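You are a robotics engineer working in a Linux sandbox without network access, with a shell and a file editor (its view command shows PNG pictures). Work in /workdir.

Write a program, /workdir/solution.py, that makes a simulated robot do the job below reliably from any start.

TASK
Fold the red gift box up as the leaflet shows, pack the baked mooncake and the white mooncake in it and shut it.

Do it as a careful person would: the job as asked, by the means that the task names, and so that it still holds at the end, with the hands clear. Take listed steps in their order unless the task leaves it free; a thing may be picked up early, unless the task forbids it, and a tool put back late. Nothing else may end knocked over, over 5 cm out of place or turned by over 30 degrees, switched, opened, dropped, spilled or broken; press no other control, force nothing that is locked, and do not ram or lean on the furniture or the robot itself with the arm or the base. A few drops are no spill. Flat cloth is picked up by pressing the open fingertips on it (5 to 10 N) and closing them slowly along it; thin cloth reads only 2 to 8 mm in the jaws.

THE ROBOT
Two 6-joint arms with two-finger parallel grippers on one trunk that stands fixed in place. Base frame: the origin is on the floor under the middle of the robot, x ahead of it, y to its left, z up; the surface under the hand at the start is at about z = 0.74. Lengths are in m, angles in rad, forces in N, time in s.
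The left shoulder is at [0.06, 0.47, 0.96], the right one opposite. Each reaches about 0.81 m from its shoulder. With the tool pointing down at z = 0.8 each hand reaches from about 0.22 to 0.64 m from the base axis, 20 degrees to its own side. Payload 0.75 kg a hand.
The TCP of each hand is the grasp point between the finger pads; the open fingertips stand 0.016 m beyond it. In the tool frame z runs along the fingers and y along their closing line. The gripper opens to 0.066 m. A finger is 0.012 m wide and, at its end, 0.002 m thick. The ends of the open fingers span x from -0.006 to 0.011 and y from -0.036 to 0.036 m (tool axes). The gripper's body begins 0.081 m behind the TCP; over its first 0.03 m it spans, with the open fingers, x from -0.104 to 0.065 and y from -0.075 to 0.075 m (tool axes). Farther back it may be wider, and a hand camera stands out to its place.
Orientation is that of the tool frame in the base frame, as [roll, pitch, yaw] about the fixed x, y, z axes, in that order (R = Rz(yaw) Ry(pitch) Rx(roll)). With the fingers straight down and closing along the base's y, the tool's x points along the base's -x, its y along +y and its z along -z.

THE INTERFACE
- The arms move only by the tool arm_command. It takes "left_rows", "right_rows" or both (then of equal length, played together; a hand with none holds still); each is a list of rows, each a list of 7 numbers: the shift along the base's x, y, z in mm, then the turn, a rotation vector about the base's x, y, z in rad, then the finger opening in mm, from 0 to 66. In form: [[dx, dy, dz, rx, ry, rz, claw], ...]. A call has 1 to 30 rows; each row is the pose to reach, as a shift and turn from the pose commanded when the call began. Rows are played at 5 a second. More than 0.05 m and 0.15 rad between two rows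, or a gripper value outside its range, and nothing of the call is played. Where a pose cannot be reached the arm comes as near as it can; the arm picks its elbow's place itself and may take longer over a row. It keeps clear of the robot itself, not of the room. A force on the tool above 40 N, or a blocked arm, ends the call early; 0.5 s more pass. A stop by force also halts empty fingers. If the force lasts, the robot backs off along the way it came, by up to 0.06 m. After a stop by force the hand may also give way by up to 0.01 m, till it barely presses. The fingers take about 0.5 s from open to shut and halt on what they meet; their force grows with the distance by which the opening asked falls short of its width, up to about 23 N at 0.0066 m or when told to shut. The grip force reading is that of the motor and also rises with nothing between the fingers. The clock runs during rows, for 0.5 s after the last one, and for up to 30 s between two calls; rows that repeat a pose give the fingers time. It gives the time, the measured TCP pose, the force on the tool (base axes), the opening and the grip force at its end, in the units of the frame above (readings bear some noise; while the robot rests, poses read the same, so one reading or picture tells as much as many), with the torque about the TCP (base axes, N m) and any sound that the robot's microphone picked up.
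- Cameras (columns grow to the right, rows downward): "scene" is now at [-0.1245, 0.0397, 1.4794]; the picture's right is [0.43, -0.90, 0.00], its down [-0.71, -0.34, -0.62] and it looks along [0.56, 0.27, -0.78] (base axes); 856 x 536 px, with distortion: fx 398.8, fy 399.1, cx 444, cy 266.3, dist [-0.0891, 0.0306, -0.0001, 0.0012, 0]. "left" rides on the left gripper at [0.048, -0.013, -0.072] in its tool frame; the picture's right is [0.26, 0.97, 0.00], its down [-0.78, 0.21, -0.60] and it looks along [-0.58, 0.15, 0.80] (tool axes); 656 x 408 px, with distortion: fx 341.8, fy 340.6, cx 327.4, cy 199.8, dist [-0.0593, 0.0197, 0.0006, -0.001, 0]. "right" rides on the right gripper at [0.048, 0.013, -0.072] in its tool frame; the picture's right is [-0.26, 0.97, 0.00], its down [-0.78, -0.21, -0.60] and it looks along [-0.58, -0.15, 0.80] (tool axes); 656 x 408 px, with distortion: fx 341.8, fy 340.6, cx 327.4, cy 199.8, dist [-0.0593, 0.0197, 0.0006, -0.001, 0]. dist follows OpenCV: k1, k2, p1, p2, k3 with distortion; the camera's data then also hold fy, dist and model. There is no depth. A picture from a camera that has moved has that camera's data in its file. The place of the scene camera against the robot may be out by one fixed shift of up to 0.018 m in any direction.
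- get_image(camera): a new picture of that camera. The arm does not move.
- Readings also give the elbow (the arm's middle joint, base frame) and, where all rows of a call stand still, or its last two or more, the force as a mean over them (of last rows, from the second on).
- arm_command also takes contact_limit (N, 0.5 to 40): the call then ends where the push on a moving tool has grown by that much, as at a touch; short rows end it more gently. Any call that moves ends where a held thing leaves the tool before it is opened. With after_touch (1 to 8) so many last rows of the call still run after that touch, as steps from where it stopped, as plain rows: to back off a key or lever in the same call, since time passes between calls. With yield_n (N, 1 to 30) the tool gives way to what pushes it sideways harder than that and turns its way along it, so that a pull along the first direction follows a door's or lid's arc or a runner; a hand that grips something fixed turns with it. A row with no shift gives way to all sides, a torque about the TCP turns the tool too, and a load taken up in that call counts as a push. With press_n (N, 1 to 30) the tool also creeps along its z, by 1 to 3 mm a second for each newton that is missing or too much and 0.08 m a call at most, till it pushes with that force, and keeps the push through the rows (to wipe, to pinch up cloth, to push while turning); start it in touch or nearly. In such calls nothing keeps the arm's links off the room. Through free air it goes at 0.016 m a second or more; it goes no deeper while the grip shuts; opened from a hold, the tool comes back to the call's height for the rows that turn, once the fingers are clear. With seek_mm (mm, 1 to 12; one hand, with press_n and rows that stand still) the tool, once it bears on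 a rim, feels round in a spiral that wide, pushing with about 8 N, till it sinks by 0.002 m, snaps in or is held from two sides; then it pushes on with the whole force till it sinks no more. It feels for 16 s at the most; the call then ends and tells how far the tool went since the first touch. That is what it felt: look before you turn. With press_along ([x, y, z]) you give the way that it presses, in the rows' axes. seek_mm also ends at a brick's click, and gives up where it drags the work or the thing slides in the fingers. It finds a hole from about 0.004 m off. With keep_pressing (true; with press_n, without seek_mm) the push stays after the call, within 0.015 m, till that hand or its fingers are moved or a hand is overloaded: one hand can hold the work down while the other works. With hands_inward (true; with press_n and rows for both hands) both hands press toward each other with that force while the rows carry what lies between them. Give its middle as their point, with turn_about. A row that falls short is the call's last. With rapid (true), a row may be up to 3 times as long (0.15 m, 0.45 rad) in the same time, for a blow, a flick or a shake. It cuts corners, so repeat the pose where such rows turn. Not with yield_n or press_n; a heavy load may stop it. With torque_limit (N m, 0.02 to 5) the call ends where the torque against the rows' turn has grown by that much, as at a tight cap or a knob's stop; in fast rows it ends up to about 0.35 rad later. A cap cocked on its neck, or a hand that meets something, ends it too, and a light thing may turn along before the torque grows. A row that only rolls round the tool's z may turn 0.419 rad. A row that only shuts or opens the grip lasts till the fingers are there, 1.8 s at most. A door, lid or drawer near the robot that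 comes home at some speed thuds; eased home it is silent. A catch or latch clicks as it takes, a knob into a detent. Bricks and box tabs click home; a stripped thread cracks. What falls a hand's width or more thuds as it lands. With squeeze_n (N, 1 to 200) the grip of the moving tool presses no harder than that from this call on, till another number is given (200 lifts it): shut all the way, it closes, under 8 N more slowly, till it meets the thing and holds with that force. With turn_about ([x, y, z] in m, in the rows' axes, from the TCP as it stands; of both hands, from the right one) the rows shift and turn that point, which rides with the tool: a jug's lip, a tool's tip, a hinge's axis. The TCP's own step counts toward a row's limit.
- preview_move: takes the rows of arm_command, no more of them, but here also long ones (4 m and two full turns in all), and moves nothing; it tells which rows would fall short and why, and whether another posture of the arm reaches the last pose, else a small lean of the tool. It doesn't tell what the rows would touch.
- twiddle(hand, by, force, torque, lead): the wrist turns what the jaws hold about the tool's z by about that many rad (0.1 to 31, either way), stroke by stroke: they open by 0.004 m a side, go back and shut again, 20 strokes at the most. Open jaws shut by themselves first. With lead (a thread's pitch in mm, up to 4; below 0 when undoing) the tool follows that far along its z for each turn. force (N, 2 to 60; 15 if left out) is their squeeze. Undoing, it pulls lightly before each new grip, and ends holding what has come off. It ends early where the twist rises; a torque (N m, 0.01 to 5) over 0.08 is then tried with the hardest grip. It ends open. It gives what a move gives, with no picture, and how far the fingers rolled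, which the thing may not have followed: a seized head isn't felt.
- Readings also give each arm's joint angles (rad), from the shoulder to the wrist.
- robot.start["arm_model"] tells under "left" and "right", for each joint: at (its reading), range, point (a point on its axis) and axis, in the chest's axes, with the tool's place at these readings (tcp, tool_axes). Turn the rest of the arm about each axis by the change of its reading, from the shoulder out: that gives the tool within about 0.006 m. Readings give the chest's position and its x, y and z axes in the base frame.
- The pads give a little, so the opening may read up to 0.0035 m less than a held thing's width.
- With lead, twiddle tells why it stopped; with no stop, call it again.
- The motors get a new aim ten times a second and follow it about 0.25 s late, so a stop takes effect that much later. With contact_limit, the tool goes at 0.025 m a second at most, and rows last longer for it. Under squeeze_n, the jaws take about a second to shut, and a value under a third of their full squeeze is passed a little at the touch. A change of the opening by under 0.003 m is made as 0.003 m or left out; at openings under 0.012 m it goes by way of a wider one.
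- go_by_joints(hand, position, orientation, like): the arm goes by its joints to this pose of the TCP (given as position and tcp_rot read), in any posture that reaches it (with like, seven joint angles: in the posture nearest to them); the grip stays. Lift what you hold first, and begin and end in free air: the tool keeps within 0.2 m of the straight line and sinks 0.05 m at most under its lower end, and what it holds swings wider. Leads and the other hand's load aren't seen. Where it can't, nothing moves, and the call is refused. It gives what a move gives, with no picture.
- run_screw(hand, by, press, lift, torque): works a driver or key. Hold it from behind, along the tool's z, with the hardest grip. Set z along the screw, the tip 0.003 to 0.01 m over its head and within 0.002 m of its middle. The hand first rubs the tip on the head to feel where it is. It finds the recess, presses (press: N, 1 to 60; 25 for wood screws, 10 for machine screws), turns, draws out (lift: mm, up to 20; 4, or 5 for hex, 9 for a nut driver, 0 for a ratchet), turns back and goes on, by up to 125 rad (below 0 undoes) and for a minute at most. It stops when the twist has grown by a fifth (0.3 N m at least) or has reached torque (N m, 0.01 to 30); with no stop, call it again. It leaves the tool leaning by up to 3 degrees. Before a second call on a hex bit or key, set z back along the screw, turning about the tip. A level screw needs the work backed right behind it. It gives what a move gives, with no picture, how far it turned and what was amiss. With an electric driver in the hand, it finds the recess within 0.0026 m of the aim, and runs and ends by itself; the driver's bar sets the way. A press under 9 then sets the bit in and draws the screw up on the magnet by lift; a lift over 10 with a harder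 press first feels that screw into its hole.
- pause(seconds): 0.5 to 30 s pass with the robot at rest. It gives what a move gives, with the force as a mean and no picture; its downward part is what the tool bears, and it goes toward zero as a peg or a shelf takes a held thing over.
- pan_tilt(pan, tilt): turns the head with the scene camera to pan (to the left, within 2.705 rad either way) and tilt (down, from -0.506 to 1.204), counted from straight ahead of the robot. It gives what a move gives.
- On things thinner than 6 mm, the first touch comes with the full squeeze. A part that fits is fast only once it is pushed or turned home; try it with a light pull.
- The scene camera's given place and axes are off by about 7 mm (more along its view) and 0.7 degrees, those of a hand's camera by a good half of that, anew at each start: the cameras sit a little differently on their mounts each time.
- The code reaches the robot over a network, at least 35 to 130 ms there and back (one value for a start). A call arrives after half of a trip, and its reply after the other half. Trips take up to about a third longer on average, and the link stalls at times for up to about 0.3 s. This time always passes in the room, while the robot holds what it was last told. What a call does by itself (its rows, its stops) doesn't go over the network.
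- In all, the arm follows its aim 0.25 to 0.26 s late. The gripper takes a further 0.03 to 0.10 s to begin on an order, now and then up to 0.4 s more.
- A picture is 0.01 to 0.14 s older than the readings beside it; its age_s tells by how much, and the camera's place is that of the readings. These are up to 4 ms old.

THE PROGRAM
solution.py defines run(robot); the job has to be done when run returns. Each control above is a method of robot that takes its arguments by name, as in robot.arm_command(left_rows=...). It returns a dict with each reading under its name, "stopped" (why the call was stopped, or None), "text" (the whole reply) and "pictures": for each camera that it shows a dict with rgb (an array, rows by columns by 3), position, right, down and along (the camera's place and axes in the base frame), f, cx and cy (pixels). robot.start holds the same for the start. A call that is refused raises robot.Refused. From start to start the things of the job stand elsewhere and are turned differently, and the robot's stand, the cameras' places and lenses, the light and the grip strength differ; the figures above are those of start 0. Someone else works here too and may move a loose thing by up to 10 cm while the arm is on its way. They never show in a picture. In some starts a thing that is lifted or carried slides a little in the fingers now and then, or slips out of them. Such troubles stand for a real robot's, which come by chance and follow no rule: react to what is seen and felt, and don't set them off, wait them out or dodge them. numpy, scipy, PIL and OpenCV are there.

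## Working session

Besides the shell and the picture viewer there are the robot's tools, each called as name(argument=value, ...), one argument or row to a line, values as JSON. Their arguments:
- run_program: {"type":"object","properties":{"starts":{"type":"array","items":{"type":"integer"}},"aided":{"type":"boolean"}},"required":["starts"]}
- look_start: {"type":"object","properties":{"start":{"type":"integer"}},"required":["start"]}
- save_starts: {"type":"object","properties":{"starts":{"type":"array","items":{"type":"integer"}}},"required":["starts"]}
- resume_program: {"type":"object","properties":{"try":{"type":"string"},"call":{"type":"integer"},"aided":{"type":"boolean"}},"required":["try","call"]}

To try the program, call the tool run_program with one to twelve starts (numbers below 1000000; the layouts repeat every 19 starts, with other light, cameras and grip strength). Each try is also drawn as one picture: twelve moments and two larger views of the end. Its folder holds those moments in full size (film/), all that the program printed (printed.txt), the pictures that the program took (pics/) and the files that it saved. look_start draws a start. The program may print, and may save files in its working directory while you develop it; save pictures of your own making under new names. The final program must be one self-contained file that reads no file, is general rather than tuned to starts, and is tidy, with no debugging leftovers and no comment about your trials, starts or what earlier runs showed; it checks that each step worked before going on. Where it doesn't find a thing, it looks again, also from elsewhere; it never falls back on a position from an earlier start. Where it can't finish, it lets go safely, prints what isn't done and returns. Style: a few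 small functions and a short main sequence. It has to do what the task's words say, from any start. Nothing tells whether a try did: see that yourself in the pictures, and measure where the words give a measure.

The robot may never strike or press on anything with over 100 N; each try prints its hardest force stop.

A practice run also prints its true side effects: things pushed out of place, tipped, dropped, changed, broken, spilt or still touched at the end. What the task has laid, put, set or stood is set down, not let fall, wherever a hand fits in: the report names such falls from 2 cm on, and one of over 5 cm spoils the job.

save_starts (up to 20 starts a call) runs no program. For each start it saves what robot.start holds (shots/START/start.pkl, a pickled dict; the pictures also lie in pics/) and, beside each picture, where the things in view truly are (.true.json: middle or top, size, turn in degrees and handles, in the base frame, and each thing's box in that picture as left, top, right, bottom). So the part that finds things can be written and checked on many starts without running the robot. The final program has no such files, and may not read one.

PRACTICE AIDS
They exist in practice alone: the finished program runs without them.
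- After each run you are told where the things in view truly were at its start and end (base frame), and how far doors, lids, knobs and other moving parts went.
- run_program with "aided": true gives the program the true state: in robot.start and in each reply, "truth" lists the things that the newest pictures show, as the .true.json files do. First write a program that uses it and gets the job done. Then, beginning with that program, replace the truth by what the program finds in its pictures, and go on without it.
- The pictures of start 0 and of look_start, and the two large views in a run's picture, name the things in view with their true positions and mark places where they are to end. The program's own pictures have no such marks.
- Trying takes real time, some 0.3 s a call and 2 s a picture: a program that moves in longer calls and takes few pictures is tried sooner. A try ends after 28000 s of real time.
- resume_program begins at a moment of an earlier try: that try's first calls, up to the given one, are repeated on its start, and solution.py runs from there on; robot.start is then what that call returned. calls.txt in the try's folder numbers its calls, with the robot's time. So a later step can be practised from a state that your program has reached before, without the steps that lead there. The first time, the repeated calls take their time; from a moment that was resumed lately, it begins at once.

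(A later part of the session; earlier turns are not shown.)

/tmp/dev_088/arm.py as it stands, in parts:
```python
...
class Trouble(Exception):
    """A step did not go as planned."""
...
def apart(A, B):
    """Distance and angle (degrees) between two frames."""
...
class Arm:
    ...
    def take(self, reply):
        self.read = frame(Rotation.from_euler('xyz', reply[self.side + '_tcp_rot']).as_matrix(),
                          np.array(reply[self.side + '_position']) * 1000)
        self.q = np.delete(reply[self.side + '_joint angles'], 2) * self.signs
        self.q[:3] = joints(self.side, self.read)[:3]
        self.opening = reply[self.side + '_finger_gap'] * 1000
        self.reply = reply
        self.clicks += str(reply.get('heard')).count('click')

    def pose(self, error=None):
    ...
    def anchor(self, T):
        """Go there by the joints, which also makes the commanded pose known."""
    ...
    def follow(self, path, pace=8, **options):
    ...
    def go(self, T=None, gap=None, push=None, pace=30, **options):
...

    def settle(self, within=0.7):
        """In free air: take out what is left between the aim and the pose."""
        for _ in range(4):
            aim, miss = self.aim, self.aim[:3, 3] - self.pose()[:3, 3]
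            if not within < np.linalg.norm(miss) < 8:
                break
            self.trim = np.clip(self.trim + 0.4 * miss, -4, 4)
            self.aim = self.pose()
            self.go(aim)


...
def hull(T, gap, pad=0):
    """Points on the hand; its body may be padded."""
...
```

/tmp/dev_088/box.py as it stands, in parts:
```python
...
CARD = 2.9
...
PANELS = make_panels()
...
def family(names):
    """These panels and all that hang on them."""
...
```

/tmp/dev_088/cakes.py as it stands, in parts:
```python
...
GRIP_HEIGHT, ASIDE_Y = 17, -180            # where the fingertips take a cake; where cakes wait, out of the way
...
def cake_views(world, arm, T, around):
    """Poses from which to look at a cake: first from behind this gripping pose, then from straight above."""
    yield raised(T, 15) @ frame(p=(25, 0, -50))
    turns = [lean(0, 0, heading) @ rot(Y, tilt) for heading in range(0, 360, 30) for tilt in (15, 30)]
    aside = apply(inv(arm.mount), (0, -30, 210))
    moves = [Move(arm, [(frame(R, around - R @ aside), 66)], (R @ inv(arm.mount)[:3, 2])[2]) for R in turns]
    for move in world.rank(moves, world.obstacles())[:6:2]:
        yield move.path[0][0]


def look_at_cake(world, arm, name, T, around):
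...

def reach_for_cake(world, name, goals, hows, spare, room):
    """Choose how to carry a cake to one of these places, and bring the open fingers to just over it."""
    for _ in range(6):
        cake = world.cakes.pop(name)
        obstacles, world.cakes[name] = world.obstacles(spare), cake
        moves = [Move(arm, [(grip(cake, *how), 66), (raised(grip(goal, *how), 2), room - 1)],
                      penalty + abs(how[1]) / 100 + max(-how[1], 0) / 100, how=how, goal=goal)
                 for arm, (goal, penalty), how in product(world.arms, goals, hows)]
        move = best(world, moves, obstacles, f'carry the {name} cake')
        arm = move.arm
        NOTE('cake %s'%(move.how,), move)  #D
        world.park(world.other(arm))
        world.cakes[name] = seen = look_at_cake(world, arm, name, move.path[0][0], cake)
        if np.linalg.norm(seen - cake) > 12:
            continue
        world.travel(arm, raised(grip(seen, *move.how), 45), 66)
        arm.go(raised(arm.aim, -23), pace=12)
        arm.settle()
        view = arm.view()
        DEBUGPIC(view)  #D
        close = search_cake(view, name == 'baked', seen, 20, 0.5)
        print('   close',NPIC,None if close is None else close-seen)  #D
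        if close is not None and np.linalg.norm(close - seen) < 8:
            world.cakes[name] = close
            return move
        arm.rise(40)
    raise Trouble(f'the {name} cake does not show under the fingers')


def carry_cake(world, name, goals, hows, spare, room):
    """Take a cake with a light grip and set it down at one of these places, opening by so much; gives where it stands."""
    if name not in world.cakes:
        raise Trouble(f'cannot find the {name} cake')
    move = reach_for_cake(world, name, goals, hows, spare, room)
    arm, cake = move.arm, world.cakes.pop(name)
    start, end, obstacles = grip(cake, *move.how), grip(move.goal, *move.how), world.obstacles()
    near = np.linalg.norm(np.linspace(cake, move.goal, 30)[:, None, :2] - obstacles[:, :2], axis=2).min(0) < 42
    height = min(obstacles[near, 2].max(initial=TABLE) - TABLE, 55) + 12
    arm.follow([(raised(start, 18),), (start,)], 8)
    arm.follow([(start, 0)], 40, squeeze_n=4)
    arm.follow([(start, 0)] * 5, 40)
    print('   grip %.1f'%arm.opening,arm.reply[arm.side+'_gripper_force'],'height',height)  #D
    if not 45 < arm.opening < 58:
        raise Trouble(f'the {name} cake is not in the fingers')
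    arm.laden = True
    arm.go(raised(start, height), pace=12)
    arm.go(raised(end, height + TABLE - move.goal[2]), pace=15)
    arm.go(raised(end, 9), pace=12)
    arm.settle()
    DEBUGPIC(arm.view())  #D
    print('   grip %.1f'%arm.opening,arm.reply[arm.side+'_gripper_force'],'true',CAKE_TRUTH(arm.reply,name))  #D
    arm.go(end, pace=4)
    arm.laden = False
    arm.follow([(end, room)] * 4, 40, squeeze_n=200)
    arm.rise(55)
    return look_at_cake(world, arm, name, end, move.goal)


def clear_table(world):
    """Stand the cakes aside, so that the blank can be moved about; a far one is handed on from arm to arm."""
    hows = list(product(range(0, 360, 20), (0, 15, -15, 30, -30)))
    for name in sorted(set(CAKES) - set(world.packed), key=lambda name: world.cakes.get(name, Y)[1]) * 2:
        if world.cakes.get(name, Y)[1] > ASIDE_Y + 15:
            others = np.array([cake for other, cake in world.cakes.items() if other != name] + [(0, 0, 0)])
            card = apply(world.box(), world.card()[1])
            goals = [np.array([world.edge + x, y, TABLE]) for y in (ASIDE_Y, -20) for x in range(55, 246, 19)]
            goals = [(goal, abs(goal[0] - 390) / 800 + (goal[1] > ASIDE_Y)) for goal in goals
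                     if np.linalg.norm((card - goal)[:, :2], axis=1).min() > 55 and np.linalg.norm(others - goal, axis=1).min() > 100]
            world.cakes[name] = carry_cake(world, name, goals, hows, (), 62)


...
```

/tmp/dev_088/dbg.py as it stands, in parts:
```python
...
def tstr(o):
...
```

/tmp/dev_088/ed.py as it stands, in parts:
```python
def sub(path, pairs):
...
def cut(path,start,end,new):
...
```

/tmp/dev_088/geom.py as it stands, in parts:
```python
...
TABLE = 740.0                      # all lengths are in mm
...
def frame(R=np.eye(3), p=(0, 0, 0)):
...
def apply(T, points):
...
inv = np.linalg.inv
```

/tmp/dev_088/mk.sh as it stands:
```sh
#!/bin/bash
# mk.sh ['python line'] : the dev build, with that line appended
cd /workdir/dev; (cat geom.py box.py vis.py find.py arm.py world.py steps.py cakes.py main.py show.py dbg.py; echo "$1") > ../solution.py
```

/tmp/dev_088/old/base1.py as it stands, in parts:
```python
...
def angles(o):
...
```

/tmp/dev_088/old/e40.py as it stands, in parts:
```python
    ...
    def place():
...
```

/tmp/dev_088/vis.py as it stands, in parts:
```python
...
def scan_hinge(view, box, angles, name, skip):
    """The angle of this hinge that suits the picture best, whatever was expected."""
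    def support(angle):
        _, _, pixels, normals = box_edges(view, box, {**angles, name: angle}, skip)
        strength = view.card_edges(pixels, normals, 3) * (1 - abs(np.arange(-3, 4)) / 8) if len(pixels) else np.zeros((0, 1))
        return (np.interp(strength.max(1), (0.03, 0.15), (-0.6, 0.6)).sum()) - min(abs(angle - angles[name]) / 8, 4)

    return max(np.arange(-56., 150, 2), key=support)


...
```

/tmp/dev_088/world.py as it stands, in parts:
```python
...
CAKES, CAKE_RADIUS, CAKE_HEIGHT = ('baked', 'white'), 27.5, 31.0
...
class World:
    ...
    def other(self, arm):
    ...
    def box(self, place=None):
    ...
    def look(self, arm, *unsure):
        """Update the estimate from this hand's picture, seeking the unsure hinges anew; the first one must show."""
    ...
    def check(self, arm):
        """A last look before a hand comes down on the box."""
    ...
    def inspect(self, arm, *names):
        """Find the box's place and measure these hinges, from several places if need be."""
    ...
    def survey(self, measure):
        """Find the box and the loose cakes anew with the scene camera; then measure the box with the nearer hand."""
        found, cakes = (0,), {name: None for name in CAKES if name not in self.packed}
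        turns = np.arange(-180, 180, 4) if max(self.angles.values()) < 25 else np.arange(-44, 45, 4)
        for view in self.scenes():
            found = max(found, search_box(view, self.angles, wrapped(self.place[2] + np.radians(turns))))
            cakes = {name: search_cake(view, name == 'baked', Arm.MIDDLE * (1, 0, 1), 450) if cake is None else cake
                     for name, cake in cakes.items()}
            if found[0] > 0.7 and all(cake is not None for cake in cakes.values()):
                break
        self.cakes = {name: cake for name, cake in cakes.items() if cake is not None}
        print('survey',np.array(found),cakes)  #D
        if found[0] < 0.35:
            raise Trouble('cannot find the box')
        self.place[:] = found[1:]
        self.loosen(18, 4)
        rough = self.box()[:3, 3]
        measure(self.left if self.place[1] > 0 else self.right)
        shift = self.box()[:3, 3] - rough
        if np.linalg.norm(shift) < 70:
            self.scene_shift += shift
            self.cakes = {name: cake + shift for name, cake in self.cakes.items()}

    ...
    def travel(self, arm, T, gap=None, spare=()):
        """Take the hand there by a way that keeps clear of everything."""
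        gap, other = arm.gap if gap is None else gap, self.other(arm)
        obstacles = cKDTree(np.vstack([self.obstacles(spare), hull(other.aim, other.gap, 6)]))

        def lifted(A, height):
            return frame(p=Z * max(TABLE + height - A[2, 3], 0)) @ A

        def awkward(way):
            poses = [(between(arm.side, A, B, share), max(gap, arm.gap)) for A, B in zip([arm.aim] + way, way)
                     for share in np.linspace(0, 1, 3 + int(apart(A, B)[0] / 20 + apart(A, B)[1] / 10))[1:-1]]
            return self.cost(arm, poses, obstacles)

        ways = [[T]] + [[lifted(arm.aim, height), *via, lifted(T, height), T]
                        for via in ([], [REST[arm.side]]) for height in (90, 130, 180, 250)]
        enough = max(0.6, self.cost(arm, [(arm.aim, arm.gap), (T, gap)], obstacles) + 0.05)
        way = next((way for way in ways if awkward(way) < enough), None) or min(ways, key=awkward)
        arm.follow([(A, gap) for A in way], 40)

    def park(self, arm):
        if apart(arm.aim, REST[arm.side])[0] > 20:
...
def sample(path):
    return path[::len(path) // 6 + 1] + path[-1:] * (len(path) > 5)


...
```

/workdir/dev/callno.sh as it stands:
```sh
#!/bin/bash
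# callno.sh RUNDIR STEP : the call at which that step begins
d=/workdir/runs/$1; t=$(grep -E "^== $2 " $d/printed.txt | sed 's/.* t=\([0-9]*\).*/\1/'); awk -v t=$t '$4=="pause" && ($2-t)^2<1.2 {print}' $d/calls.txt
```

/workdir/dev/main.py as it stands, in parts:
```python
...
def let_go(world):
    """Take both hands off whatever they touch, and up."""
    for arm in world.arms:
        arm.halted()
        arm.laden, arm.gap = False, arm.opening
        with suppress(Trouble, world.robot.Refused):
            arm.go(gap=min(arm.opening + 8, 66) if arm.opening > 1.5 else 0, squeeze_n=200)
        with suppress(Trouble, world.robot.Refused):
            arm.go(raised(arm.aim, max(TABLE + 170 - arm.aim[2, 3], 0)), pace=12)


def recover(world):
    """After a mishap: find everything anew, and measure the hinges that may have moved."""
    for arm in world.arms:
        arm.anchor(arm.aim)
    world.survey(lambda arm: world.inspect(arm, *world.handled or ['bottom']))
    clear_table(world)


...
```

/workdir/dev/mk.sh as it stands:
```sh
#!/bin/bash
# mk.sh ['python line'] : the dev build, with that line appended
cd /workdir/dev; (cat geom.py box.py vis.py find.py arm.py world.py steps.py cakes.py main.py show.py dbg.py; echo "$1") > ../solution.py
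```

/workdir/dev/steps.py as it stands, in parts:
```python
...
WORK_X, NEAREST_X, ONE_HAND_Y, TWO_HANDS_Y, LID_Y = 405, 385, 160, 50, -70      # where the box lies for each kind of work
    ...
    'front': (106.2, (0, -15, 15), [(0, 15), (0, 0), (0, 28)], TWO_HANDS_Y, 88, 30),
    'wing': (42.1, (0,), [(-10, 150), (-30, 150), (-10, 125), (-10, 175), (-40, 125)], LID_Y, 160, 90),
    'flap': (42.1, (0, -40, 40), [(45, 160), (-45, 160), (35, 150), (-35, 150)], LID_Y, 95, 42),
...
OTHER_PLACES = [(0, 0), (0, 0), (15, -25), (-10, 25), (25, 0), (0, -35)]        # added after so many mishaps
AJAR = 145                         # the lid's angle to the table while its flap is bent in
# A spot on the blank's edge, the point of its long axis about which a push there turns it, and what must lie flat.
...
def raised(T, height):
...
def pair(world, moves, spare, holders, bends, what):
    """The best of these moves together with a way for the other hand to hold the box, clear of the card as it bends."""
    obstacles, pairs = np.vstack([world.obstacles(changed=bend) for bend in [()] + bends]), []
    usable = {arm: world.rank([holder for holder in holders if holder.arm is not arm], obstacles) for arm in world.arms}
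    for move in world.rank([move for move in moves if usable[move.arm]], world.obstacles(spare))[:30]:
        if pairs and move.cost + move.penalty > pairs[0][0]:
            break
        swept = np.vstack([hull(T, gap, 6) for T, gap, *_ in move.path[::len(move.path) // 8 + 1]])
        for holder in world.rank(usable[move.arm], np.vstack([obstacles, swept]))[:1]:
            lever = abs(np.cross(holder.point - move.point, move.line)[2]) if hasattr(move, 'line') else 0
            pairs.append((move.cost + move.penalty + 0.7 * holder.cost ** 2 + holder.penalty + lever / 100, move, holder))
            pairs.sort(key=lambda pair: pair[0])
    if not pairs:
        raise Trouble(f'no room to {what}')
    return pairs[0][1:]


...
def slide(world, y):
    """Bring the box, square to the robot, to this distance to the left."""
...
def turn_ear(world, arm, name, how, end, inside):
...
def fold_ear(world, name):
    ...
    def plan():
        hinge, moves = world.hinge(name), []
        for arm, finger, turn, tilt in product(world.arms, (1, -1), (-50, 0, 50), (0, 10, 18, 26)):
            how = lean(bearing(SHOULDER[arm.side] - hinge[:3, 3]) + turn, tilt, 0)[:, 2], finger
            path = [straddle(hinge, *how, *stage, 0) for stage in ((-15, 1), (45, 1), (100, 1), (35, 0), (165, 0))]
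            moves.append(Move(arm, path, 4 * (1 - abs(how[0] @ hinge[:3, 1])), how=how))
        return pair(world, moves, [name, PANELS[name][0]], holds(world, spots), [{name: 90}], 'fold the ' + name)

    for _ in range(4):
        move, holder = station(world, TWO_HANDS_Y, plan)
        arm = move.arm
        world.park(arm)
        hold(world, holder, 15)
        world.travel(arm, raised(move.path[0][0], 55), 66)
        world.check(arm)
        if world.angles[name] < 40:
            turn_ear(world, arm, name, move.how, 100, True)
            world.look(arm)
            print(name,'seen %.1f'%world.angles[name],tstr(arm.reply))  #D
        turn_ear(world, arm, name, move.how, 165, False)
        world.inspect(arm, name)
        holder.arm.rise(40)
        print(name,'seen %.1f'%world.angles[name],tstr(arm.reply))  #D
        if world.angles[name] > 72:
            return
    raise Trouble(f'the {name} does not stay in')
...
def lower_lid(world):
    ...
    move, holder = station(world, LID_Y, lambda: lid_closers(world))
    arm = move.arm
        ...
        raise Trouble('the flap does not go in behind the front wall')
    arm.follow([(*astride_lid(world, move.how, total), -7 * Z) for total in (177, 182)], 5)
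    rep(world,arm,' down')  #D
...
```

resume_program(
  try="089_start4",
  call=691,
  aided=true,
)

```text
start 4: the program ran to its end; ended at 1405 s after 36 calls; force stops 0; side effects: none; picture: runs/091_start4/film.png
truly, at the start (base frame, m): red gift box middle [0.488, 0.297, 0.741], turned -77.0 degrees; baked mooncake middle [0.398, -0.089, 0.755], turned -83.0 degrees; red gift box inside top [0.489, 0.298, 0.743], turned -77.0 degrees; white mooncake middle [0.396, 0.07, 0.755], turned 85.0 degrees; red gift box inner wall middle [0.356, 0.267, 0.741], turned to -0.0 degrees (shut 90.0, open 0.0); red gift box wall top middle [0.384, 0.273, 0.741], turned to -0.0 degrees (shut 90.0, open 0.0); red gift box front wall middle [0.412, 0.28, 0.741], turned to -0.0 degrees (shut 90.0, open 0.0); red gift box right front ear middle [0.436, 0.176, 0.741], turned to -0.0 degrees (shut 90.0, open 0.0); red gift box left front ear middle [0.388, 0.384, 0.741], turned to -0.0 degrees (shut 90.0, open 0.0); red gift box right side middle [0.512, 0.193, 0.741], turned to -0.0 degrees (shut 90.0, open 0.0); red gift box left side middle [0.463, 0.402, 0.741], turned to -0.0 degrees (shut 90.0, open 0.0); red gift box back wall middle [0.563, 0.315, 0.741], turned to -0.0 degrees (shut 90.0, open 0.0); red gift box right back ear middle [0.587, 0.211, 0.741], turned to 0.0 degrees (shut 90.0, open 0.0); red gift box left back ear middle [0.538, 0.419, 0.741], turned to 0.0 degrees (shut 90.0, open 0.0); altar set leaflet middle [0.691, -0.03, 0.873], turned 90.0 degrees; red gift box lid middle [0.633, 0.331, 0.741], turned to -0.0 degrees (shut 90.0, open 0.0)
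truly, at the end (base frame, m): red gift box wall top middle [0.409, -0.123, 0.793], turned to 87.1 degrees (shut 90.0, open 0.0); red gift box front wall middle [0.409, -0.127, 0.767], turned to 89.4 degrees (shut 90.0, open 0.0); red gift box inner wall middle [0.409, -0.12, 0.768], turned to 92.1 degrees (shut 90.0, open 0.0); red gift box lid flap middle [0.409, -0.115, 0.765], turned to 83.4 degrees (shut 90.0, open 0.0); red gift box left side middle [0.327, -0.077, 0.767], turned to 90.5 degrees (shut 90.0, open 0.0); red gift box lid middle [0.408, -0.068, 0.789], turned to 96.3 degrees (shut 90.0, open 0.0); red gift box left back ear middle [0.354, -0.028, 0.767], turned to 89.5 degrees (shut 90.0, open 0.0); red gift box back wall middle [0.407, -0.022, 0.767], turned to 87.8 degrees (shut 90.0, open 0.0); red gift box right side middle [0.489, -0.073, 0.767], turned to 90.4 degrees (shut 90.0, open 0.0)
truly, parts that move: red gift box inner wall turns from 90 (shut) to 0 (open) degrees: -0 at the start, -0 to 92.1 on the way, 92.1 at the end; red gift box wall top turns from 90 (shut) to 0 (open) degrees: -0 at the start, -0 to 87.2 on the way, 87.1 at the end; red gift box front wall turns from 90 (shut) to 0 (open) degrees: -0 at the start, -0 to 90.5 on the way, 89.4 at the end; red gift box right front ear turns from 90 (shut) to 0 (open) degrees: -0 at the start, -0 to -0 on the way, -0 at the end; red gift box left front ear turns from 90 (shut) to 0 (open) degrees: -0 at the start, -0 to 89.6 on the way, 89.6 at the end; red gift box right side turns from 90 (shut) to 0 (open) degrees: -0 at the start, -0 to 90.4 on the way, 90.4 at the end; red gift box left side turns from 90 (shut) to 0 (open) degrees: -0 at the start, -0 to 90.5 on the way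, 90.5 at the end; red gift box back wall turns from 90 (shut) to 0 (open) degrees: -0 at the start, -0 to 90.6 on the way, 87.8 at the end
[-0.1  0.1 -0.1] back=44 flap=48
 4 l tip [  0.5 164.9  76.6] err [ 0.3  0.7 -0.7] gap 66 F [-4.4  4.3  0.9] | back=62 flap=49 lid=2 box [407. -75. 741.] 0 t0
 in l tip [ 1.8 59.9 42. ] err [ 1.7  2.8 -1. ] gap 66 F [-4.1  6.7  3.8] | back=91 flap=49 lid=51 box [407. -75. 741.] 0 t0
 146 90 145 80 3 r tip [ -0.1 -47.3  87.5] err [-0.1 -0.1  0.7] gap 0 F [-4.5 -4.2  3.3] | back=90 flap=77 lid=56 box [407. -75. 741.] 0 t0
       l err [ 0.3  1.7 -3.4] 6.0
 146 84 148 112 6 r tip [  3.5 -33.3  74.8] err [ 3.3 -3.   1.6] gap 0 F [-4.  -6.7  4.2] | back=84 flap=97 lid=66 box [408. -73. 741.] 1 t0
       l err [ 0.2  1.8 -4. ] 6.0
 146 84 148 112 10 r tip [  4.1 -32.6  75.6] err [ 3.9 -2.3  2.4] gap 0 F [-3.9 -6.5  3.7] | back=84 flap=100 lid=66 box [408. -74. 741.] 1 t0
       l err [-0.2  1.1 -3.8] 6.0
 146 84 148 112 13 r tip [  3.8 -31.4  75.8] err [ 3.6 -1.1  2.6] gap 0 F [-2.4 -7.3  2.9] | back=84 flap=103 lid=66 box [408. -74. 741.] 1 t0
       l err [ 0.4  0.9 -3.7] 6.0
 146 84 148 112 15 r tip [  3.2 -29.9  76. ] err [3.  0.3 2.8] gap 0 F [-1.9 -7.9  2.6] | back=84 flap=110 lid=65 box [408. -75. 741.] 1 t0
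       l err [ 0.6 -0.2 -3.3] 6.0
 160 89 158 108 11 r tip [  0.  -38.1  60.2] err [0.  1.5 1.8] gap 0 F [ 1.4 -0.9  2.2] | back=89 flap=111 lid=69 box [408. -75. 741.] 1 t0
       l err [ 0.5 -1.4  1.2] 6.0
 160 89 158 108 11 r tip [ -0.1 -38.3  59.9] err [-0.1  1.3  1.6] gap 0 F [ 0.2 -2.   2.8] | back=89 flap=111 lid=69 box [408. -75. 741.] 1 t0
       l err [ 0.2 -1.7  1. ] 7.205088800830481
 160 89 158 108 11 r tip [  0.1 -38.1  60.2] err [0.1 1.4 1.9] gap 0 F [ 1.1 -1.9  3.5] | back=89 flap=111 lid=69 box [408. -75. 741.] 1 t0
       l err [ 0.5 -1.8  0.7] 8.20959776310633
 163 89 157 70 0 r tip [  0.3 -55.7  67.7] err [ 0.3 -0.8 -1.2] gap 0 F [ 3.8  2.2 -4.8] | back=86 flap=96 lid=78 box [408. -75. 741.] 1 t0
       l err [ 0.2  1.5 -3.4] 8.20959776310633
 alone l tip [ 0.1 55.6 38.6] err [ 0.2  1.5 -3.4] gap 66 F [-6.   6.9  3.6] | back=86 flap=96 lid=78 box [408. -75. 741.] 1 t0
 172 l tip [ 0.6 56.4 39.1] err [ 0.5  1.9 -3.1] gap 66 F [-6.6  9.8  2.7] | back=87 flap=92 lid=87 box [408. -75. 741.] 1 t0
 down l tip [ 1.2 56.4 40.3] err [ 1.1  1.7 -1.7] gap 66 F [-7.2 10.5  1.6] | back=88 flap=84 lid=95 box [408. -75. 741.] 1 t0
look 2 r n 209 share 0.64 mis 0.05 step [-1.1  1.3  0.5] [-0.1  0.6 -0.5] back=90 flap=84 lid=94
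shut back=90 flap=84 lid=94 | back=87.8 lid=96.3 flap=83.4 wing+=98.3 wing-=95.7 bear-=89.5 front=89.4 tab [-44.07, 0.88]
```

```bash
cd /workdir/runs; grep -H "^shut\|^wing. seen" 089_start*/printed.txt | sed 's/printed.txt//; s/box \[.*//' | awk '{print substr($0,1,170)}' | grep -v "seen" ; for s in 1 4 5 6 8 9 10 11 12; do echo -n "$s: "; awk '/^== 14/{p=1} /^== 16/{p=0} p && /^ end/' 089_start$s/printed.txt | grep -o "wing.=1[0-9][0-9]" | tr '\n' ' '; echo; done; ls /workdir/start0 /workdir/start0/pics
```

```text
089_start1/:shut back=90 flap=84 lid=94 | back=87.8 lid=96.2 flap=83.4 wing+=98.4 wing-=94.9 front=89.4 tab [-44.07, 0.89]
089_start10/:shut back=91 flap=84 lid=94 | back=87.8 lid=96.3 flap=83.4 wing+=98.6 wing-=94.4 front=89.5 tab [-44.12, 1.35]
089_start12/:shut back=90 flap=84 lid=93 | back=87.7 lid=95.4 flap=84.2 wing+=98.2 wing-=93.9 bear+=89.5 front=89.5 tab [-44.14, 1.45]
089_start4/:shut back=85 flap=84 lid=94 | back=84.7 lid=70.5 flap=93.0 wing+=95.4 wing-=94.0 bear-=89.3 front=89.5 tab [-44.08, -0.05]
089_start5/:shut back=90 flap=84 lid=93 | back=87.8 lid=96.3 flap=83.3 wing+=95.8 wing-=94.8 front=89.4 tab [-44.06, 0.64]
089_start8/:shut back=89 flap=84 lid=91 | back=87.5 lid=91.8 flap=87.8 wing+=98.0 wing-=95.9 bear-=89.7 front=89.5 tab [-44.06, 0.31]
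089_start9/:shut back=90 flap=84 lid=93 | back=87.8 lid=95.7 flap=84.0 wing+=98.5 wing-=94.0 front=89.5 tab [-43.99, 1.02]
1: wing+=172 wing+=172 wing-=168 wing-=168 
4: wing+=171 wing+=171 wing-=170 wing-=170 
5: wing+=171 wing+=171 wing-=172 wing-=172 
6: wing+=172 wing+=172 wing-=171 wing-=171 
8: wing+=172 wing+=172 wing-=168 wing-=168 
9: wing+=172 wing+=172 wing-=171 wing-=171 
10: wing+=172 wing+=172 wing-=168 wing-=168 
11: wing+=172 wing+=172 wing-=172 wing-=172 
12: wing+=172 wing+=172 wing-=172 wing-=172 
/workdir/start0:
pics

/workdir/start0/pics:
000_left.json
000_left.png
000_right.json
000_right.png
000_scene.json
000_scene.png
```

```bash
cd /workdir/runs; grep -l "left the tool" 0*/printed.txt | head; grep -h "grip [0-9]" 089_start*/printed.txt | grep -v haul | awk '{print $2}' | sort -n | uniq -c | tr '\n' ';'; echo; grep -H "packed" 089_start*/printed.txt | cut -c1-70; awk '/^== 11/{p=1} /^== 12/{p=0} p' 089_start10/printed.txt | cut -c1-190 | head -60
```

```text
049_start16/printed.txt
083_start13/printed.txt
      2 50.4;      3 50.5;      4 50.6;      7 50.8;      4 51.0;      4 51.1;      5 51.2;      9 51.3;      2 51.4;     10 51.5;      8 51.6;      4 51.7;     11 51.9;      6 52.0;      5 52.1;     12 52.2;      7 52.3;      2 52.4;      3 52.5;
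089_start1/printed.txt:   packed [-32.2   1.9   2.9] back=44 box [400.
089_start1/printed.txt:   packed [28.9  3.3  2.9] back=44 box [400. -7
089_start10/printed.txt:   packed [-28.7   3.6   2.9] back=44 top=83 b
089_start10/printed.txt:   packed [33.3 -0.6  2.9] back=44 top=83 box 
089_start11/printed.txt:   packed [28.9  0.3  2.9] back=46 box [394. -
089_start11/printed.txt:   packed [-30.6  -0.3   2.9] back=44 flap=49 
089_start12/printed.txt:   packed [-29.2   4.7   2.9] back=45 flap=52 
089_start12/printed.txt:   packed [32.2 -1.2  2.9] back=44 inner=97 to
089_start4/printed.txt:   packed [-27.6   5.3   2.9] back=44 box [406.
089_start4/printed.txt:   packed [32.2 -1.3  2.9] back=44 box [406. -7
089_start5/printed.txt:   packed [-30.4   4.8   2.9] back=42 box [407.
089_start5/printed.txt:   packed [30.1  1.4  2.9] back=42 box [407. -7
089_start6/printed.txt:   packed [-30.5   5.    2.9] back=41 box [402.
089_start6/printed.txt:   packed [29.3  0.5  2.9] back=41 box [402. -7
089_start7/printed.txt:   packed [-29.8   3.3   2.9] back=14 box [405.
089_start7/printed.txt:   packed [30.3  1.5  2.9] back=14 box [405. -7
089_start8/printed.txt:   packed [-31.1   4.7   2.9] back=41 box [405.
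089_start8/printed.txt:   packed [27.9  3.2  2.9] back=41 box [405. -6
089_start9/printed.txt:   packed [28.3 -0.1  2.9] back=42 box [401. -7
089_start9/printed.txt:   packed [-32.5   1.7   2.9] back=42 box [401.
== 11 lift_edge wing+ t=875 cpu 125 wall 1183
   haul l cost 0.50 grip 8.6 to [405. 160.] miss [ 2. -6.] yaw 1 inner=98 top=81 box [404. 153. 741.] 0 t0
  plan  | l cost 0.34 tilt 12 az -80 cam 90
     0 l tip [111.4 162.   -0. ] err [-2.6 -3.1 -0.9] gap 55 F [ 8.6 -2.8 -0.5] | inner=98 top=81 box [400. 151. 742.] 2 t0
     20 l tip [ 97.8 163.4   8.7] err [-7.9 -1.7 -4.4] gap 42 F [ 5.  -3.2 -1.2] | inner=98 top=81 box [396. 149. 742.] 5 t0
     38 l tip [ 91.8 165.   17.4] err [-9.8 -0.3 -5.7] gap 42 F [ 6.  -3.1 -2.3] | inner=98 top=81 box [395. 150. 742.] 6 t0
   prise wing+ 55.3 41.8 inner=98 top=81 box [395. 150. 742.] 6 t0
   prised wing+=-3 | inner=98 top=81 box [392. 148. 742.] 7 t0
look 103 l n 91 share 0.61 mis 0.01 step [9.9 4.  2. ] [ 0.3  1.7 -4.5] wing+=-3
   haul l cost 0.11 grip 0.0 to [405. 160.] miss [ -7. -10.] yaw 5 inner=97 top=82 box [394. 147. 742.] 7 t0
  plan  | l cost 0.28 tilt 12 az -76 cam 94
look 104 l n 81 share 0.42 mis 0.02 step [-0.3 -0.1 -0.1] [-0.1  0.  -0.1] wing+=-3
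look 105 l n 237 share 0.54 mis 0.01 step [-1.7  1.4  0. ] [-0.   0.8 -1.1] wing+=-3
look 106 l n 249 share 0.69 mis 0.01 step [-0.2  2.4  0.9] [ 0.2  1.5 -2.3] wing+=-3
     0 l tip [106.2 162.6   0.1] err [-4.7 -2.5 -1. ] gap 49 F [ 6.9 -1.9 -1.4] | inner=97 top=82 box [389. 143. 741.] 11 t0
     20 l tip [ 98.1 164.3   8.9] err [-8.4 -1.  -4.3] gap 44 F [ 5.3 -2.5 -2.9] | inner=97 top=82 box [387. 142. 741.] 12 t0
     38 l tip [ 93.3 166.5  19.5] err [-9.2  1.1 -4.2] gap 44 F [ 4.8 -2.7 -2.8] | inner=97 top=82 box [387. 142. 742.] 12 t0
   prise wing+ 49.3 43.6 inner=97 top=82 box [387. 142. 742.] 12 t0
   prised  | inner=97 top=82 box [385. 141. 742.] 13 t0
   haul l cost 0.14 grip 8.6 to [405. 160.] miss [ 1. -9.] yaw 3 inner=97 top=82 box [401. 153. 741.] 3 t0
  plan  | l cost 0.30 tilt 12 az -78 cam 92
look 110 l n 131 share 0.66 mis 0.01 step [ 0.3 -1.3 -0.3] [ 0.1  0.2 -0.3] 
     0 l tip [112.6 162.8   2.1] err [-1.  -2.2  1.1] gap 54 F [ 6.1 -2.5  1.7] | inner=97 top=82 box [398. 151. 742.] 4 t0
     20 l tip [ 99.1 164.1   8.8] err [-7.3 -1.  -4.4] gap 43 F [ 5.4 -2.4 -1.4] | inner=97 top=82 box [393. 149. 742.] 6 t0
     38 l tip [ 93.6 165.2  18.5] err [-8.8  0.1 -5. ] gap 43 F [ 4.6 -2.6 -1.6] | inner=97 top=82 box [392. 150. 741.] 6 t0
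   prise wing+ 54.5 43.4 inner=97 top=82 box [392. 150. 741.] 6 t0
   prised  | inner=97 top=82 box [390. 149. 742.] 7 t0
look 112 l n 41 share 0.53 mis 0.00 step [0.2 0.5 0.1] [-0.  0. -0.] 
   haul l cost 0.10 grip 0.0 to [405. 160.] miss [ -7. -12.] yaw 7 top=82 box [394. 146. 742.] 7 t0
   haul l cost 0.11 grip 5.2 to [405. 160.] miss [ -2. -11.] yaw 3 top=83 box [400. 148. 742.] 3 t0
  plan  | l cost 0.30 tilt 12 az -78 cam 92
     0 l tip [117.7 163.8   0.1] err [-1.4 -1.3 -1.6] gap 64 F [ 8.9 -2.3  3.1] | top=83 box [399. 148. 742.] 3 t0
     20 l tip [104.  164.4  12.1] err [-7.1 -0.8 -2.8] gap 52 F [ 2.4 -1.7  2.1] | top=83 box [399. 148. 742.] 3 t0
     38 l tip [ 94.9 164.5  19.2] err [-7.2 -0.7 -5. ] gap 42 F [ 5.7 -2.7  0. ] | top=83 box [401. 149. 742.] 3 t0
   prise wing+ 64.4 42.3 top=83 box [401. 149. 742.] 3 t0
   prised  | top=83 box [396. 147. 742.] 3 t0
look 118 l n 44 share 0.57 mis 0.00 step [0.5 0.3 0.1] [-0.  0.  0.] 
   haul l cost 0.10 grip 8.8 to [405. 160.] miss [-2. -8.] yaw 0 top=83 box [399. 153. 741.] 0 t0
  plan  | l cost 0.34 tilt 12 az -80 cam 90
look 120 l n 123 share 0.70 mis 0.00 step [ 0.6 -1.6 -0.9] [ 0.   0.1 -0.1] 
     0 l tip [113.2 163.5  -0.1] err [-3.5 -1.7 -1.7] gap 60 F [ 7.6 -1.9  2. ] | top=83 box [396. 151. 742.] 2 t0
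     20 l tip [102.2 164.   10.9] err [-6.2 -1.  -3.4] gap 46 F [ 5.  -2.8  2.7] | top=83 box [394. 151. 742.] 2 t0
     38 l tip [ 95.8 164.6  19.7] err [-6.6 -0.5 -4.5] gap 43 F [ 6.  -3.  -0.8] | top=83 box [394. 151. 741.] 2 t0
   prise wing+ 59.9 43.0 top=83 box [394. 151. 741.] 2 t0
   prised wing+=-4 | top=83 box [391. 150. 742.] 3 t0
TROUBLE lift_edge ('wing+',) the edge of the wing+ does not lift | top=83 box [391. 150. 742.] 3 t0
search ['1.19 400 155 3', '0.77 350 175 -29']
cake True 0.97 0.29
cake False 0.92 0.43
survey [  1.2 400.  155.    0.1] {'baked': array([ 502.4, -183.1,  740. ]), 'white': array([ 384.2, -184.6,  740. ])}
look 123 l n 63 share 0.64 mis 0.00 step [ 1.2 -0.7 -0.3] [0.  0.  0.1] wing+=-2
look 124 l n 88 share 0.75 mis 0.01 step [ 2.3 -0.7 -0.1] [ 0.   0.2 -0.5] wing+=-2
   haul l cost 0.06 grip 9.2 to [405. 160.] miss [ 1. -2.] yaw 1 top=83 box [402. 159. 742.] 1 t0
  plan  | l cost 0.35 tilt 12 az -80 cam 90
     0 l tip [119.3 165.1  -0.2] err [ 0.5  0.6 -1.8] gap 64 F [ 8.4 -0.7 13.8] | top=83 box [402. 159. 742.] 1 t0
     20 l tip [116.6 165.6  13.9] err [ 0.1  0.9 -1.9] gap 62 F [ 7.4 -1.8 11.4] | top=83 wing+=20 box [403. 159. 742.] 1 t0
     38 l tip [ 97.8 165.4  19.9] err [-5.6  0.8 -4.8] gap 45 F [-0.7 -2.2 10.3] | top=83 wing+=9 box [404. 159. 742.] 1 t0
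   prise wing+ 63.5 44.8 top=83 wing+=9 box [404. 159. 742.] 1 t0
   prised wing+=7 | top=83 wing+=9 box [401. 158. 742.] 1 t0
  plan  | l cost 0.35 tilt 12 az -79 cam 91
```

```bash
cd /workdir/runs; ls 089_start10 | grep -v "look\|pic[0-9]\|^w" ; awk '{$1="";$2="";$3="";print}' 089_start*/calls.txt | sed 's/[-0-9.]\+/N/g' | sort | uniq -c | sort -rn | head; awk '/^== 10/{p=1} /^== 11/{p=0} p' 089_start10/printed.txt | cut -c1-170; awk '/^== 10/{p=1} /^== 11/{p=0} p' 089_start12/printed.txt | cut -c1-170 | tail -12;  awk '/^== 11/{p=1} /^== 12/{p=0} p' 089_start12/printed.txt | cut -c1-170 | head
```

```text
calls.txt
film
film.png
pics
printed.txt
solution.py
   7453    arm_command
   1987    get_image
    425    pause
     78    go_by_joints
     42    pan_tilt
== 10 lock_front t=830 cpu 121 wall 1112
  plan  | r cost 0.70 tilt 31 az -105 cam 180 | l cost 0.71 tilt 40 az 82 cam -98
look 95 l n 129 share 0.68 mis 0.01 step [ 0.1  0.7 -0.4] [ 0.  0. -0.] bear+=95 bear-=92 fear+=95 fear-=92 front=43 side+=88 side-=85 top=6
 rolled front=90.5 top=98.3 inner=29.7 fear+=92.8 fear-=92.0 side+=90.5 side-=90.4 tab [-3.58, 19.11]
 seat front=88.8 top=96.4 inner=63.2 fear+=89.6 fear-=89.6 side+=90.6 side-=90.4 tab [-26.68, 3.49]
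 shut 18.0 front=88.8 top=80.2 inner=87.2 fear+=89.6 fear-=89.6 side+=90.5 side-=90.3 tab [-33.55, 3.24]
 tilt 6 14.8 front=89.1 top=73.5 inner=98.2 fear+=89.6 fear-=89.6 side+=90.5 side-=90.3 tab [-37.57, 3.15] 0
 tilt -6 12.4 front=89.5 top=70.8 inner=103.7 fear+=89.6 fear-=89.6 side+=90.5 side-=90.3 tab [-40.19, 3.03] 0
 tilt 4 8.6 front=90.0 top=70.2 inner=109.9 fear+=89.6 fear-=89.6 side+=90.5 side-=90.3 tab [-45.29, 2.75] 0
 tilt -7 8.5 front=89.8 top=75.9 inner=104.4 fear+=89.6 fear-=89.6 side+=90.5 side-=90.3 tab [-45.28, 2.13] 0
 open front=89.6 top=76.7 inner=102.3 fear+=89.6 fear-=89.6 side+=90.5 side-=90.3 tab [-44.08, 2.07]
 press front=89.5 top=81.2 inner=97.9 fear+=89.6 fear-=89.6 side+=90.5 side-=90.3 tab [-44.06, 1.56] 2
  plan  | r cost 0.85 tilt 30 az -86 cam -176 | l cost 0.57 tilt 40 az 81 cam -99
look 93 l n 80 share 0.59 mis 0.01 step [-0.1 -0.2 -0.7] [ 0.1 -0.  -0. ] bear+=95 bear-=92 fear+=93 fear-=90 front=42 side+=87 side-=85 top=8
 rolled front=88.3 top=97.4 inner=37.7 fear+=90.1 fear-=90.0 side+=90.1 side-=90.1 tab [-8.43, 16.09]
 seat front=88.6 top=96.6 inner=55.8 fear+=89.5 fear-=89.5 side+=90.1 side-=90.1 tab [-20.77, 6.36]
 shut 12.4 front=89.5 top=70.5 inner=104.2 fear+=89.6 fear-=89.6 side+=90.1 side-=90.1 tab [-40.38, 3.04]
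 tilt 6 9.0 front=89.9 top=71.8 inner=108.4 fear+=89.6 fear-=89.6 side+=90.1 side-=90.1 tab [-45.32, 2.59] 0
 tilt -6 8.4 front=89.7 top=77.8 inner=102.6 fear+=89.6 fear-=89.6 side+=90.1 side-=90.1 tab [-45.32, 1.92] 0
 tilt 4 8.4 front=89.7 top=77.9 inner=102.5 fear+=89.6 fear-=89.6 side+=90.1 side-=90.1 tab [-45.32, 1.91] 0
 tilt -7 8.4 front=89.6 top=80.8 inner=99.7 fear+=89.6 fear-=89.6 side+=90.1 side-=90.1 tab [-45.34, 1.58] 2
 open front=89.5 top=80.7 inner=98.4 fear+=89.6 fear-=89.6 side+=90.1 side-=90.1 tab [-44.07, 1.62]
 press front=89.5 top=80.9 inner=98.2 fear+=89.6 fear-=89.6 side+=90.1 side-=90.1 tab [-44.07, 1.6] 2
look 95 r n 102 share 0.70 mis 0.00 step [1.2 2.2 1.8] [ 0.   0.4 -0.5] 
== 11 lift_edge wing+ t=895 cpu 115 wall 1166
look 96 l n 59 share 0.59 mis 0.00 step [-0.2 -0.6 -0.1] [ 0. -0. -0.] 
look 97 l n 49 share 0.28 mis 0.15 step [-0.5  2.1  0.5] [-0.   0.  -0.1] 
look 98 l n 106 share 0.27 mis 0.06 step [1.1 3.4 2.9] [ 0.1  0.2 -0.2] 
look 99 l n 64 share 0.12 mis 0.20 step [ 9.  18.7 12.2] [ 0.  -0.1  0.1] 
look 100 l n 102 share 0.22 mis 0.09 step [-4.8  6.   4.9] [ 0.2  1.8 -2.1] 
look 101 l n 85 share 0.21 mis 0.12 step [ 6.9 -4.9 -4.7] [-0.1  1.9 -2.2] 
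TROUBLE lift_edge ('wing+',) cannot make out the box's place | inner=97 top=82 box [402.  95. 741.] 2 t0
search ['1.19 395 95 0', '0.73 340 120 -32']
cake True 0.98 0.54
```

```bash
cd /workdir/dev; python3 - <<'EOF'
from ed import *
sub('steps.py',[("for total in (177, 182)], 5)","for total in (176, 179.5)], 5)"),
("LID_Y, 160, 90),","LID_Y, 156, 89),"),
("for stage in ((-15, 1), (45, 1), (100, 1), (35, 0), (165, 0))]","for stage in EAR_STAGES]"),
("AJAR = 145 ","EAR_STAGES = [(-35, 1), (5, 1), (40, 1), (70, 1), (100, 1), (35, 0), (100, 0), (165, 0)]      # angle, other finger inside?\nAJAR = 145 "),
("hull(T, gap, 6) for T, gap, *_ in move.path[::len(move.path) // 8 + 1]","hull(T, gap, 8) for T, gap, *_ in move.path[::len(move.path) // 9 + 1]"),
("""            turn_ear(world, arm, name, move.how, 100, True)
            world.look(arm)""","""            turn_ear(world, arm, name, move.how, 100, True)
            world.check(arm)"""),
])
sub('vis.py',[("max(np.arange(-56., 150, 2), key=support)","max(np.arange(-56. if 'ear' in name else -4., 150, 2), key=support)")])
sub('world.py',[("""        if np.linalg.norm(shift) < 70:
            self.scene_shift += shift""","""        if np.linalg.norm(shift) < 70 and flat:
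            self.scene_shift += shift"""),
("""        turns = np.arange(-180, 180, 4) if max(self.angles.values()) < 25 else np.arange(-44, 45, 4)
""","""        flat = max(self.angles.values()) < 25
        turns = np.arange(-180, 180, 4) if flat else np.arange(-60, 61, 4)
"""),
("""        arm.follow([(A, gap) for A in way], 40)
""","""        arm.follow([(A, gap) for A in way], 40)
        arm.arrive()
"""),
("return path[::len(path) // 6 + 1] + path[-1:] * (len(path) > 5)","return path[::len(path) // 9 + 1] + path[-1:] * (len(path) > 8)")])
sub('arm.py',[("""    def settle(self, within=0.7):""","""    def arrive(self):
        \"\"\"In free air: a wide miss means that a stop has changed the robot's own command; take that up.\"\"\"
        if apart(self.aim, self.pose())[0] > 5: print('   arrive',self.side,(self.pose()-self.aim)[:3,3],self.trim)  #D
        if apart(self.aim, self.pose())[0] > 9:
            self.command, self.trim = self.command @ inv(frame(p=self.trim) @ self.aim) @ self.pose(), np.zeros(3)
            self.go()

    def settle(self, within=0.7):"""),
("""        self.reply = reply
""","""        self.reply = reply
        if reply.get('stopped'): print('   STOP',self.side,reply['stopped'],[np.array(reply[s+'_position'])*1000 for s in ('left','right')],[reply[s+'_wrist_force'] for s in ('left','right')])  #D
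""")])
sub('main.py',[("""    for arm in world.arms:
        arm.anchor(arm.aim)
""","""    for arm in world.arms:
        world.park(arm)
        arm.anchor(arm.aim)
"""),("""['bottom']))
    clear_table(world)""","""['bottom']))
    if world.angles['back'] < 25:
        clear_table(world, 35)"""),
("    clear_table(world)\n    slide","    clear_table(world, 15)\n    slide")])
cut('cakes.py','def clear_table',None,'''def clear_table(world, slack):
    """Stand the cakes aside, so that the blank can be moved about; a far one is handed on from arm to arm."""
    hows, slots = list(product(range(0, 360, 20), (0, 15, -15, 30, -30))), max(world.edge + 55, 335) + np.array([0, 95])
    for name in sorted(set(CAKES) - set(world.packed), key=lambda name: world.cakes.get(name, Y)[1]) * 2:
        if world.cakes.get(name, Y)[1] > ASIDE_Y + slack:
            others = np.array([cake for other, cake in world.cakes.items() if other != name] + [(0, 0, 0)])
            card = apply(world.box(), world.card()[1])
            goals = [np.array([x, y, TABLE]) for y in (ASIDE_Y, -20) for x in slots[0] + 19 * np.arange(-4, 11) if x > world.edge + 50]
            goals = [(goal, abs(goal[0] - slots).min() / 60 if goal[1] == ASIDE_Y else 3) for goal in goals
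                     if np.linalg.norm((card - goal)[:, :2], axis=1).min() > 55 and np.linalg.norm(others - goal, axis=1).min() > 74]
            world.cakes[name] = carry_cake(world, name, goals, hows, (), 62)


def pack_cake(world, name):
    """Set a cake down in the box, beside the other one."""
    def in_box():
        return apply(inv(world.box()), find_cake(world, name))

    if not (abs(in_box()[:2]) < (80, 50)).all():
        slide(world, LID_Y)
    world.inspect(world.right)
    spots = [-np.sign(x) * np.clip(61 - abs(x), 31, 45) for x, _, _ in world.packed.values()] or (31, -31)
    hows = list(product(np.degrees(world.place[2]) + np.array([40, -40, 140, -140]), (0, 8, -8)))
    for _ in range(3):
        x, y, _ = in_box()
        print('   packed',in_box(),tstr(world.right.reply))  #D
        if 16 < abs(x) < 47 and -11 < y < 22:
            world.packed[name] = np.array([x, y, CARD])
            del world.cakes[name]
            return
        world.cakes[name] = carry_cake(world, name, [(apply(world.box(), (x, 2.5, CARD)), 0) for x in spots], hows,
                                       set(PANELS) - set(family(['lid'])), 59)
    raise Trouble(f'the {name} cake is not in its place')
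''')
sub('cakes.py',[("""    if name not in world.cakes:
        raise Trouble(f'cannot find the {name} cake')
    move = reach""","""    find_cake(world, name)
    move = reach"""),
('''    """Poses from which to look at a cake: first from behind this gripping pose, then from straight above."""
    yield raised(T, 15) @ frame(p=(25, 0, -50))
''','''    """Poses from which to look at a cake: first from behind this gripping pose, if any, then from straight above."""
    if T is not None:
        yield raised(T, 15) @ frame(p=(25, 0, -50))
'''),
('''def reach_for_cake(''','''def find_cake(world, name):
    """Where a cake stands; if that is not known, the hands' cameras search the box and the table."""
    for spot in [world.box()[:3, 3]] + [np.array([world.edge + 140, y, TABLE]) for y in range(-160, 440, 140)]:
        if name not in world.cakes:
            arm = world.left if spot[1] > 0 else world.right
            world.park(world.other(arm))
            with suppress(Trouble):
                world.cakes[name] = look_at_cake(world, arm, name, None, spot)
    if name not in world.cakes:
        raise Trouble(f'cannot find the {name} cake')
    return world.cakes[name]


def reach_for_cake(''')])
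EOF
./callno.sh 089_start10 10;./callno.sh 089_start12 10; ./mk.sh; ./ff.sh 3 6
```

```text
423 830.5 s pause
432 848.3 s pause
## 3
== 0;== 1; d to [324. 274.] ; s 20 to [325. 294.] ; d to [324. 246.] ; s 20 to [318. 265.] ; d to [342. 176.] ; s 20 to [330. 192.] ; d to [378. 106.] ; s 42 to [340. 120.] ; d to [405. 50.] ;== 2; d to [405. 160.] ;== 3; d to [405. 50.] ; plan | l 0.86 | r 0.47;== 4; d to [405. 160.] ; d to [405. 50.] ;== 5;== 6;== 7;== 8; plan | l 0.22 | r 0.84;== 9; plan | r 0.50 | l 0.83;== 10;== 11; haul l 0.42 grip 0.0 to [405. 160.] ;== 12;== 13;== 14; d to [405. -70.] ;== 15;== 16;== 17;== 18;== 19; plan cake (np.float64(140.0), 0) | r 0.82;== 20;sim 1110.5999999999997 calls 592 pics 109 cpu 59.49003863334656;
## 6
== 0;== 1; s -20 to [380. 222.] ; d to [378. 274.] ; s -35 to [323. 226.] ; d to [360. 204.] ; s -20 to [319. 194.] ; d to [405. 50.] ;== 2; d to [405. 160.] ;== 3; d to [405. 50.] ;== 4; d to [405. 160.] ; d to [405. 50.] ;== 5;== 6;== 7; plan | r 0.33 | l 0.82;== 8; d to [405. 22.] ;== 9; d to [405. 50.] ; plan | r 0.42 | l 0.83;== 10;== 11; haul l 0.46 grip 0.0 to [405. 160.] ;== 12;== 13;== 14; d to [405. -70.] ;== 15;== 16;== 17;== 18;== 19; plan cake (np.float64(140.0), 0) | r 0.82;== 20;sim 1076.5999999999988 calls 582 pics 107 cpu 58.405656814575195;
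```

```bash
cd /workdir/dev; ./mk.sh "FIRST,LAST,STATE=10,11,'/workdir/runs/089_start10/w10.pkl'"
```

```text
(no output)
```

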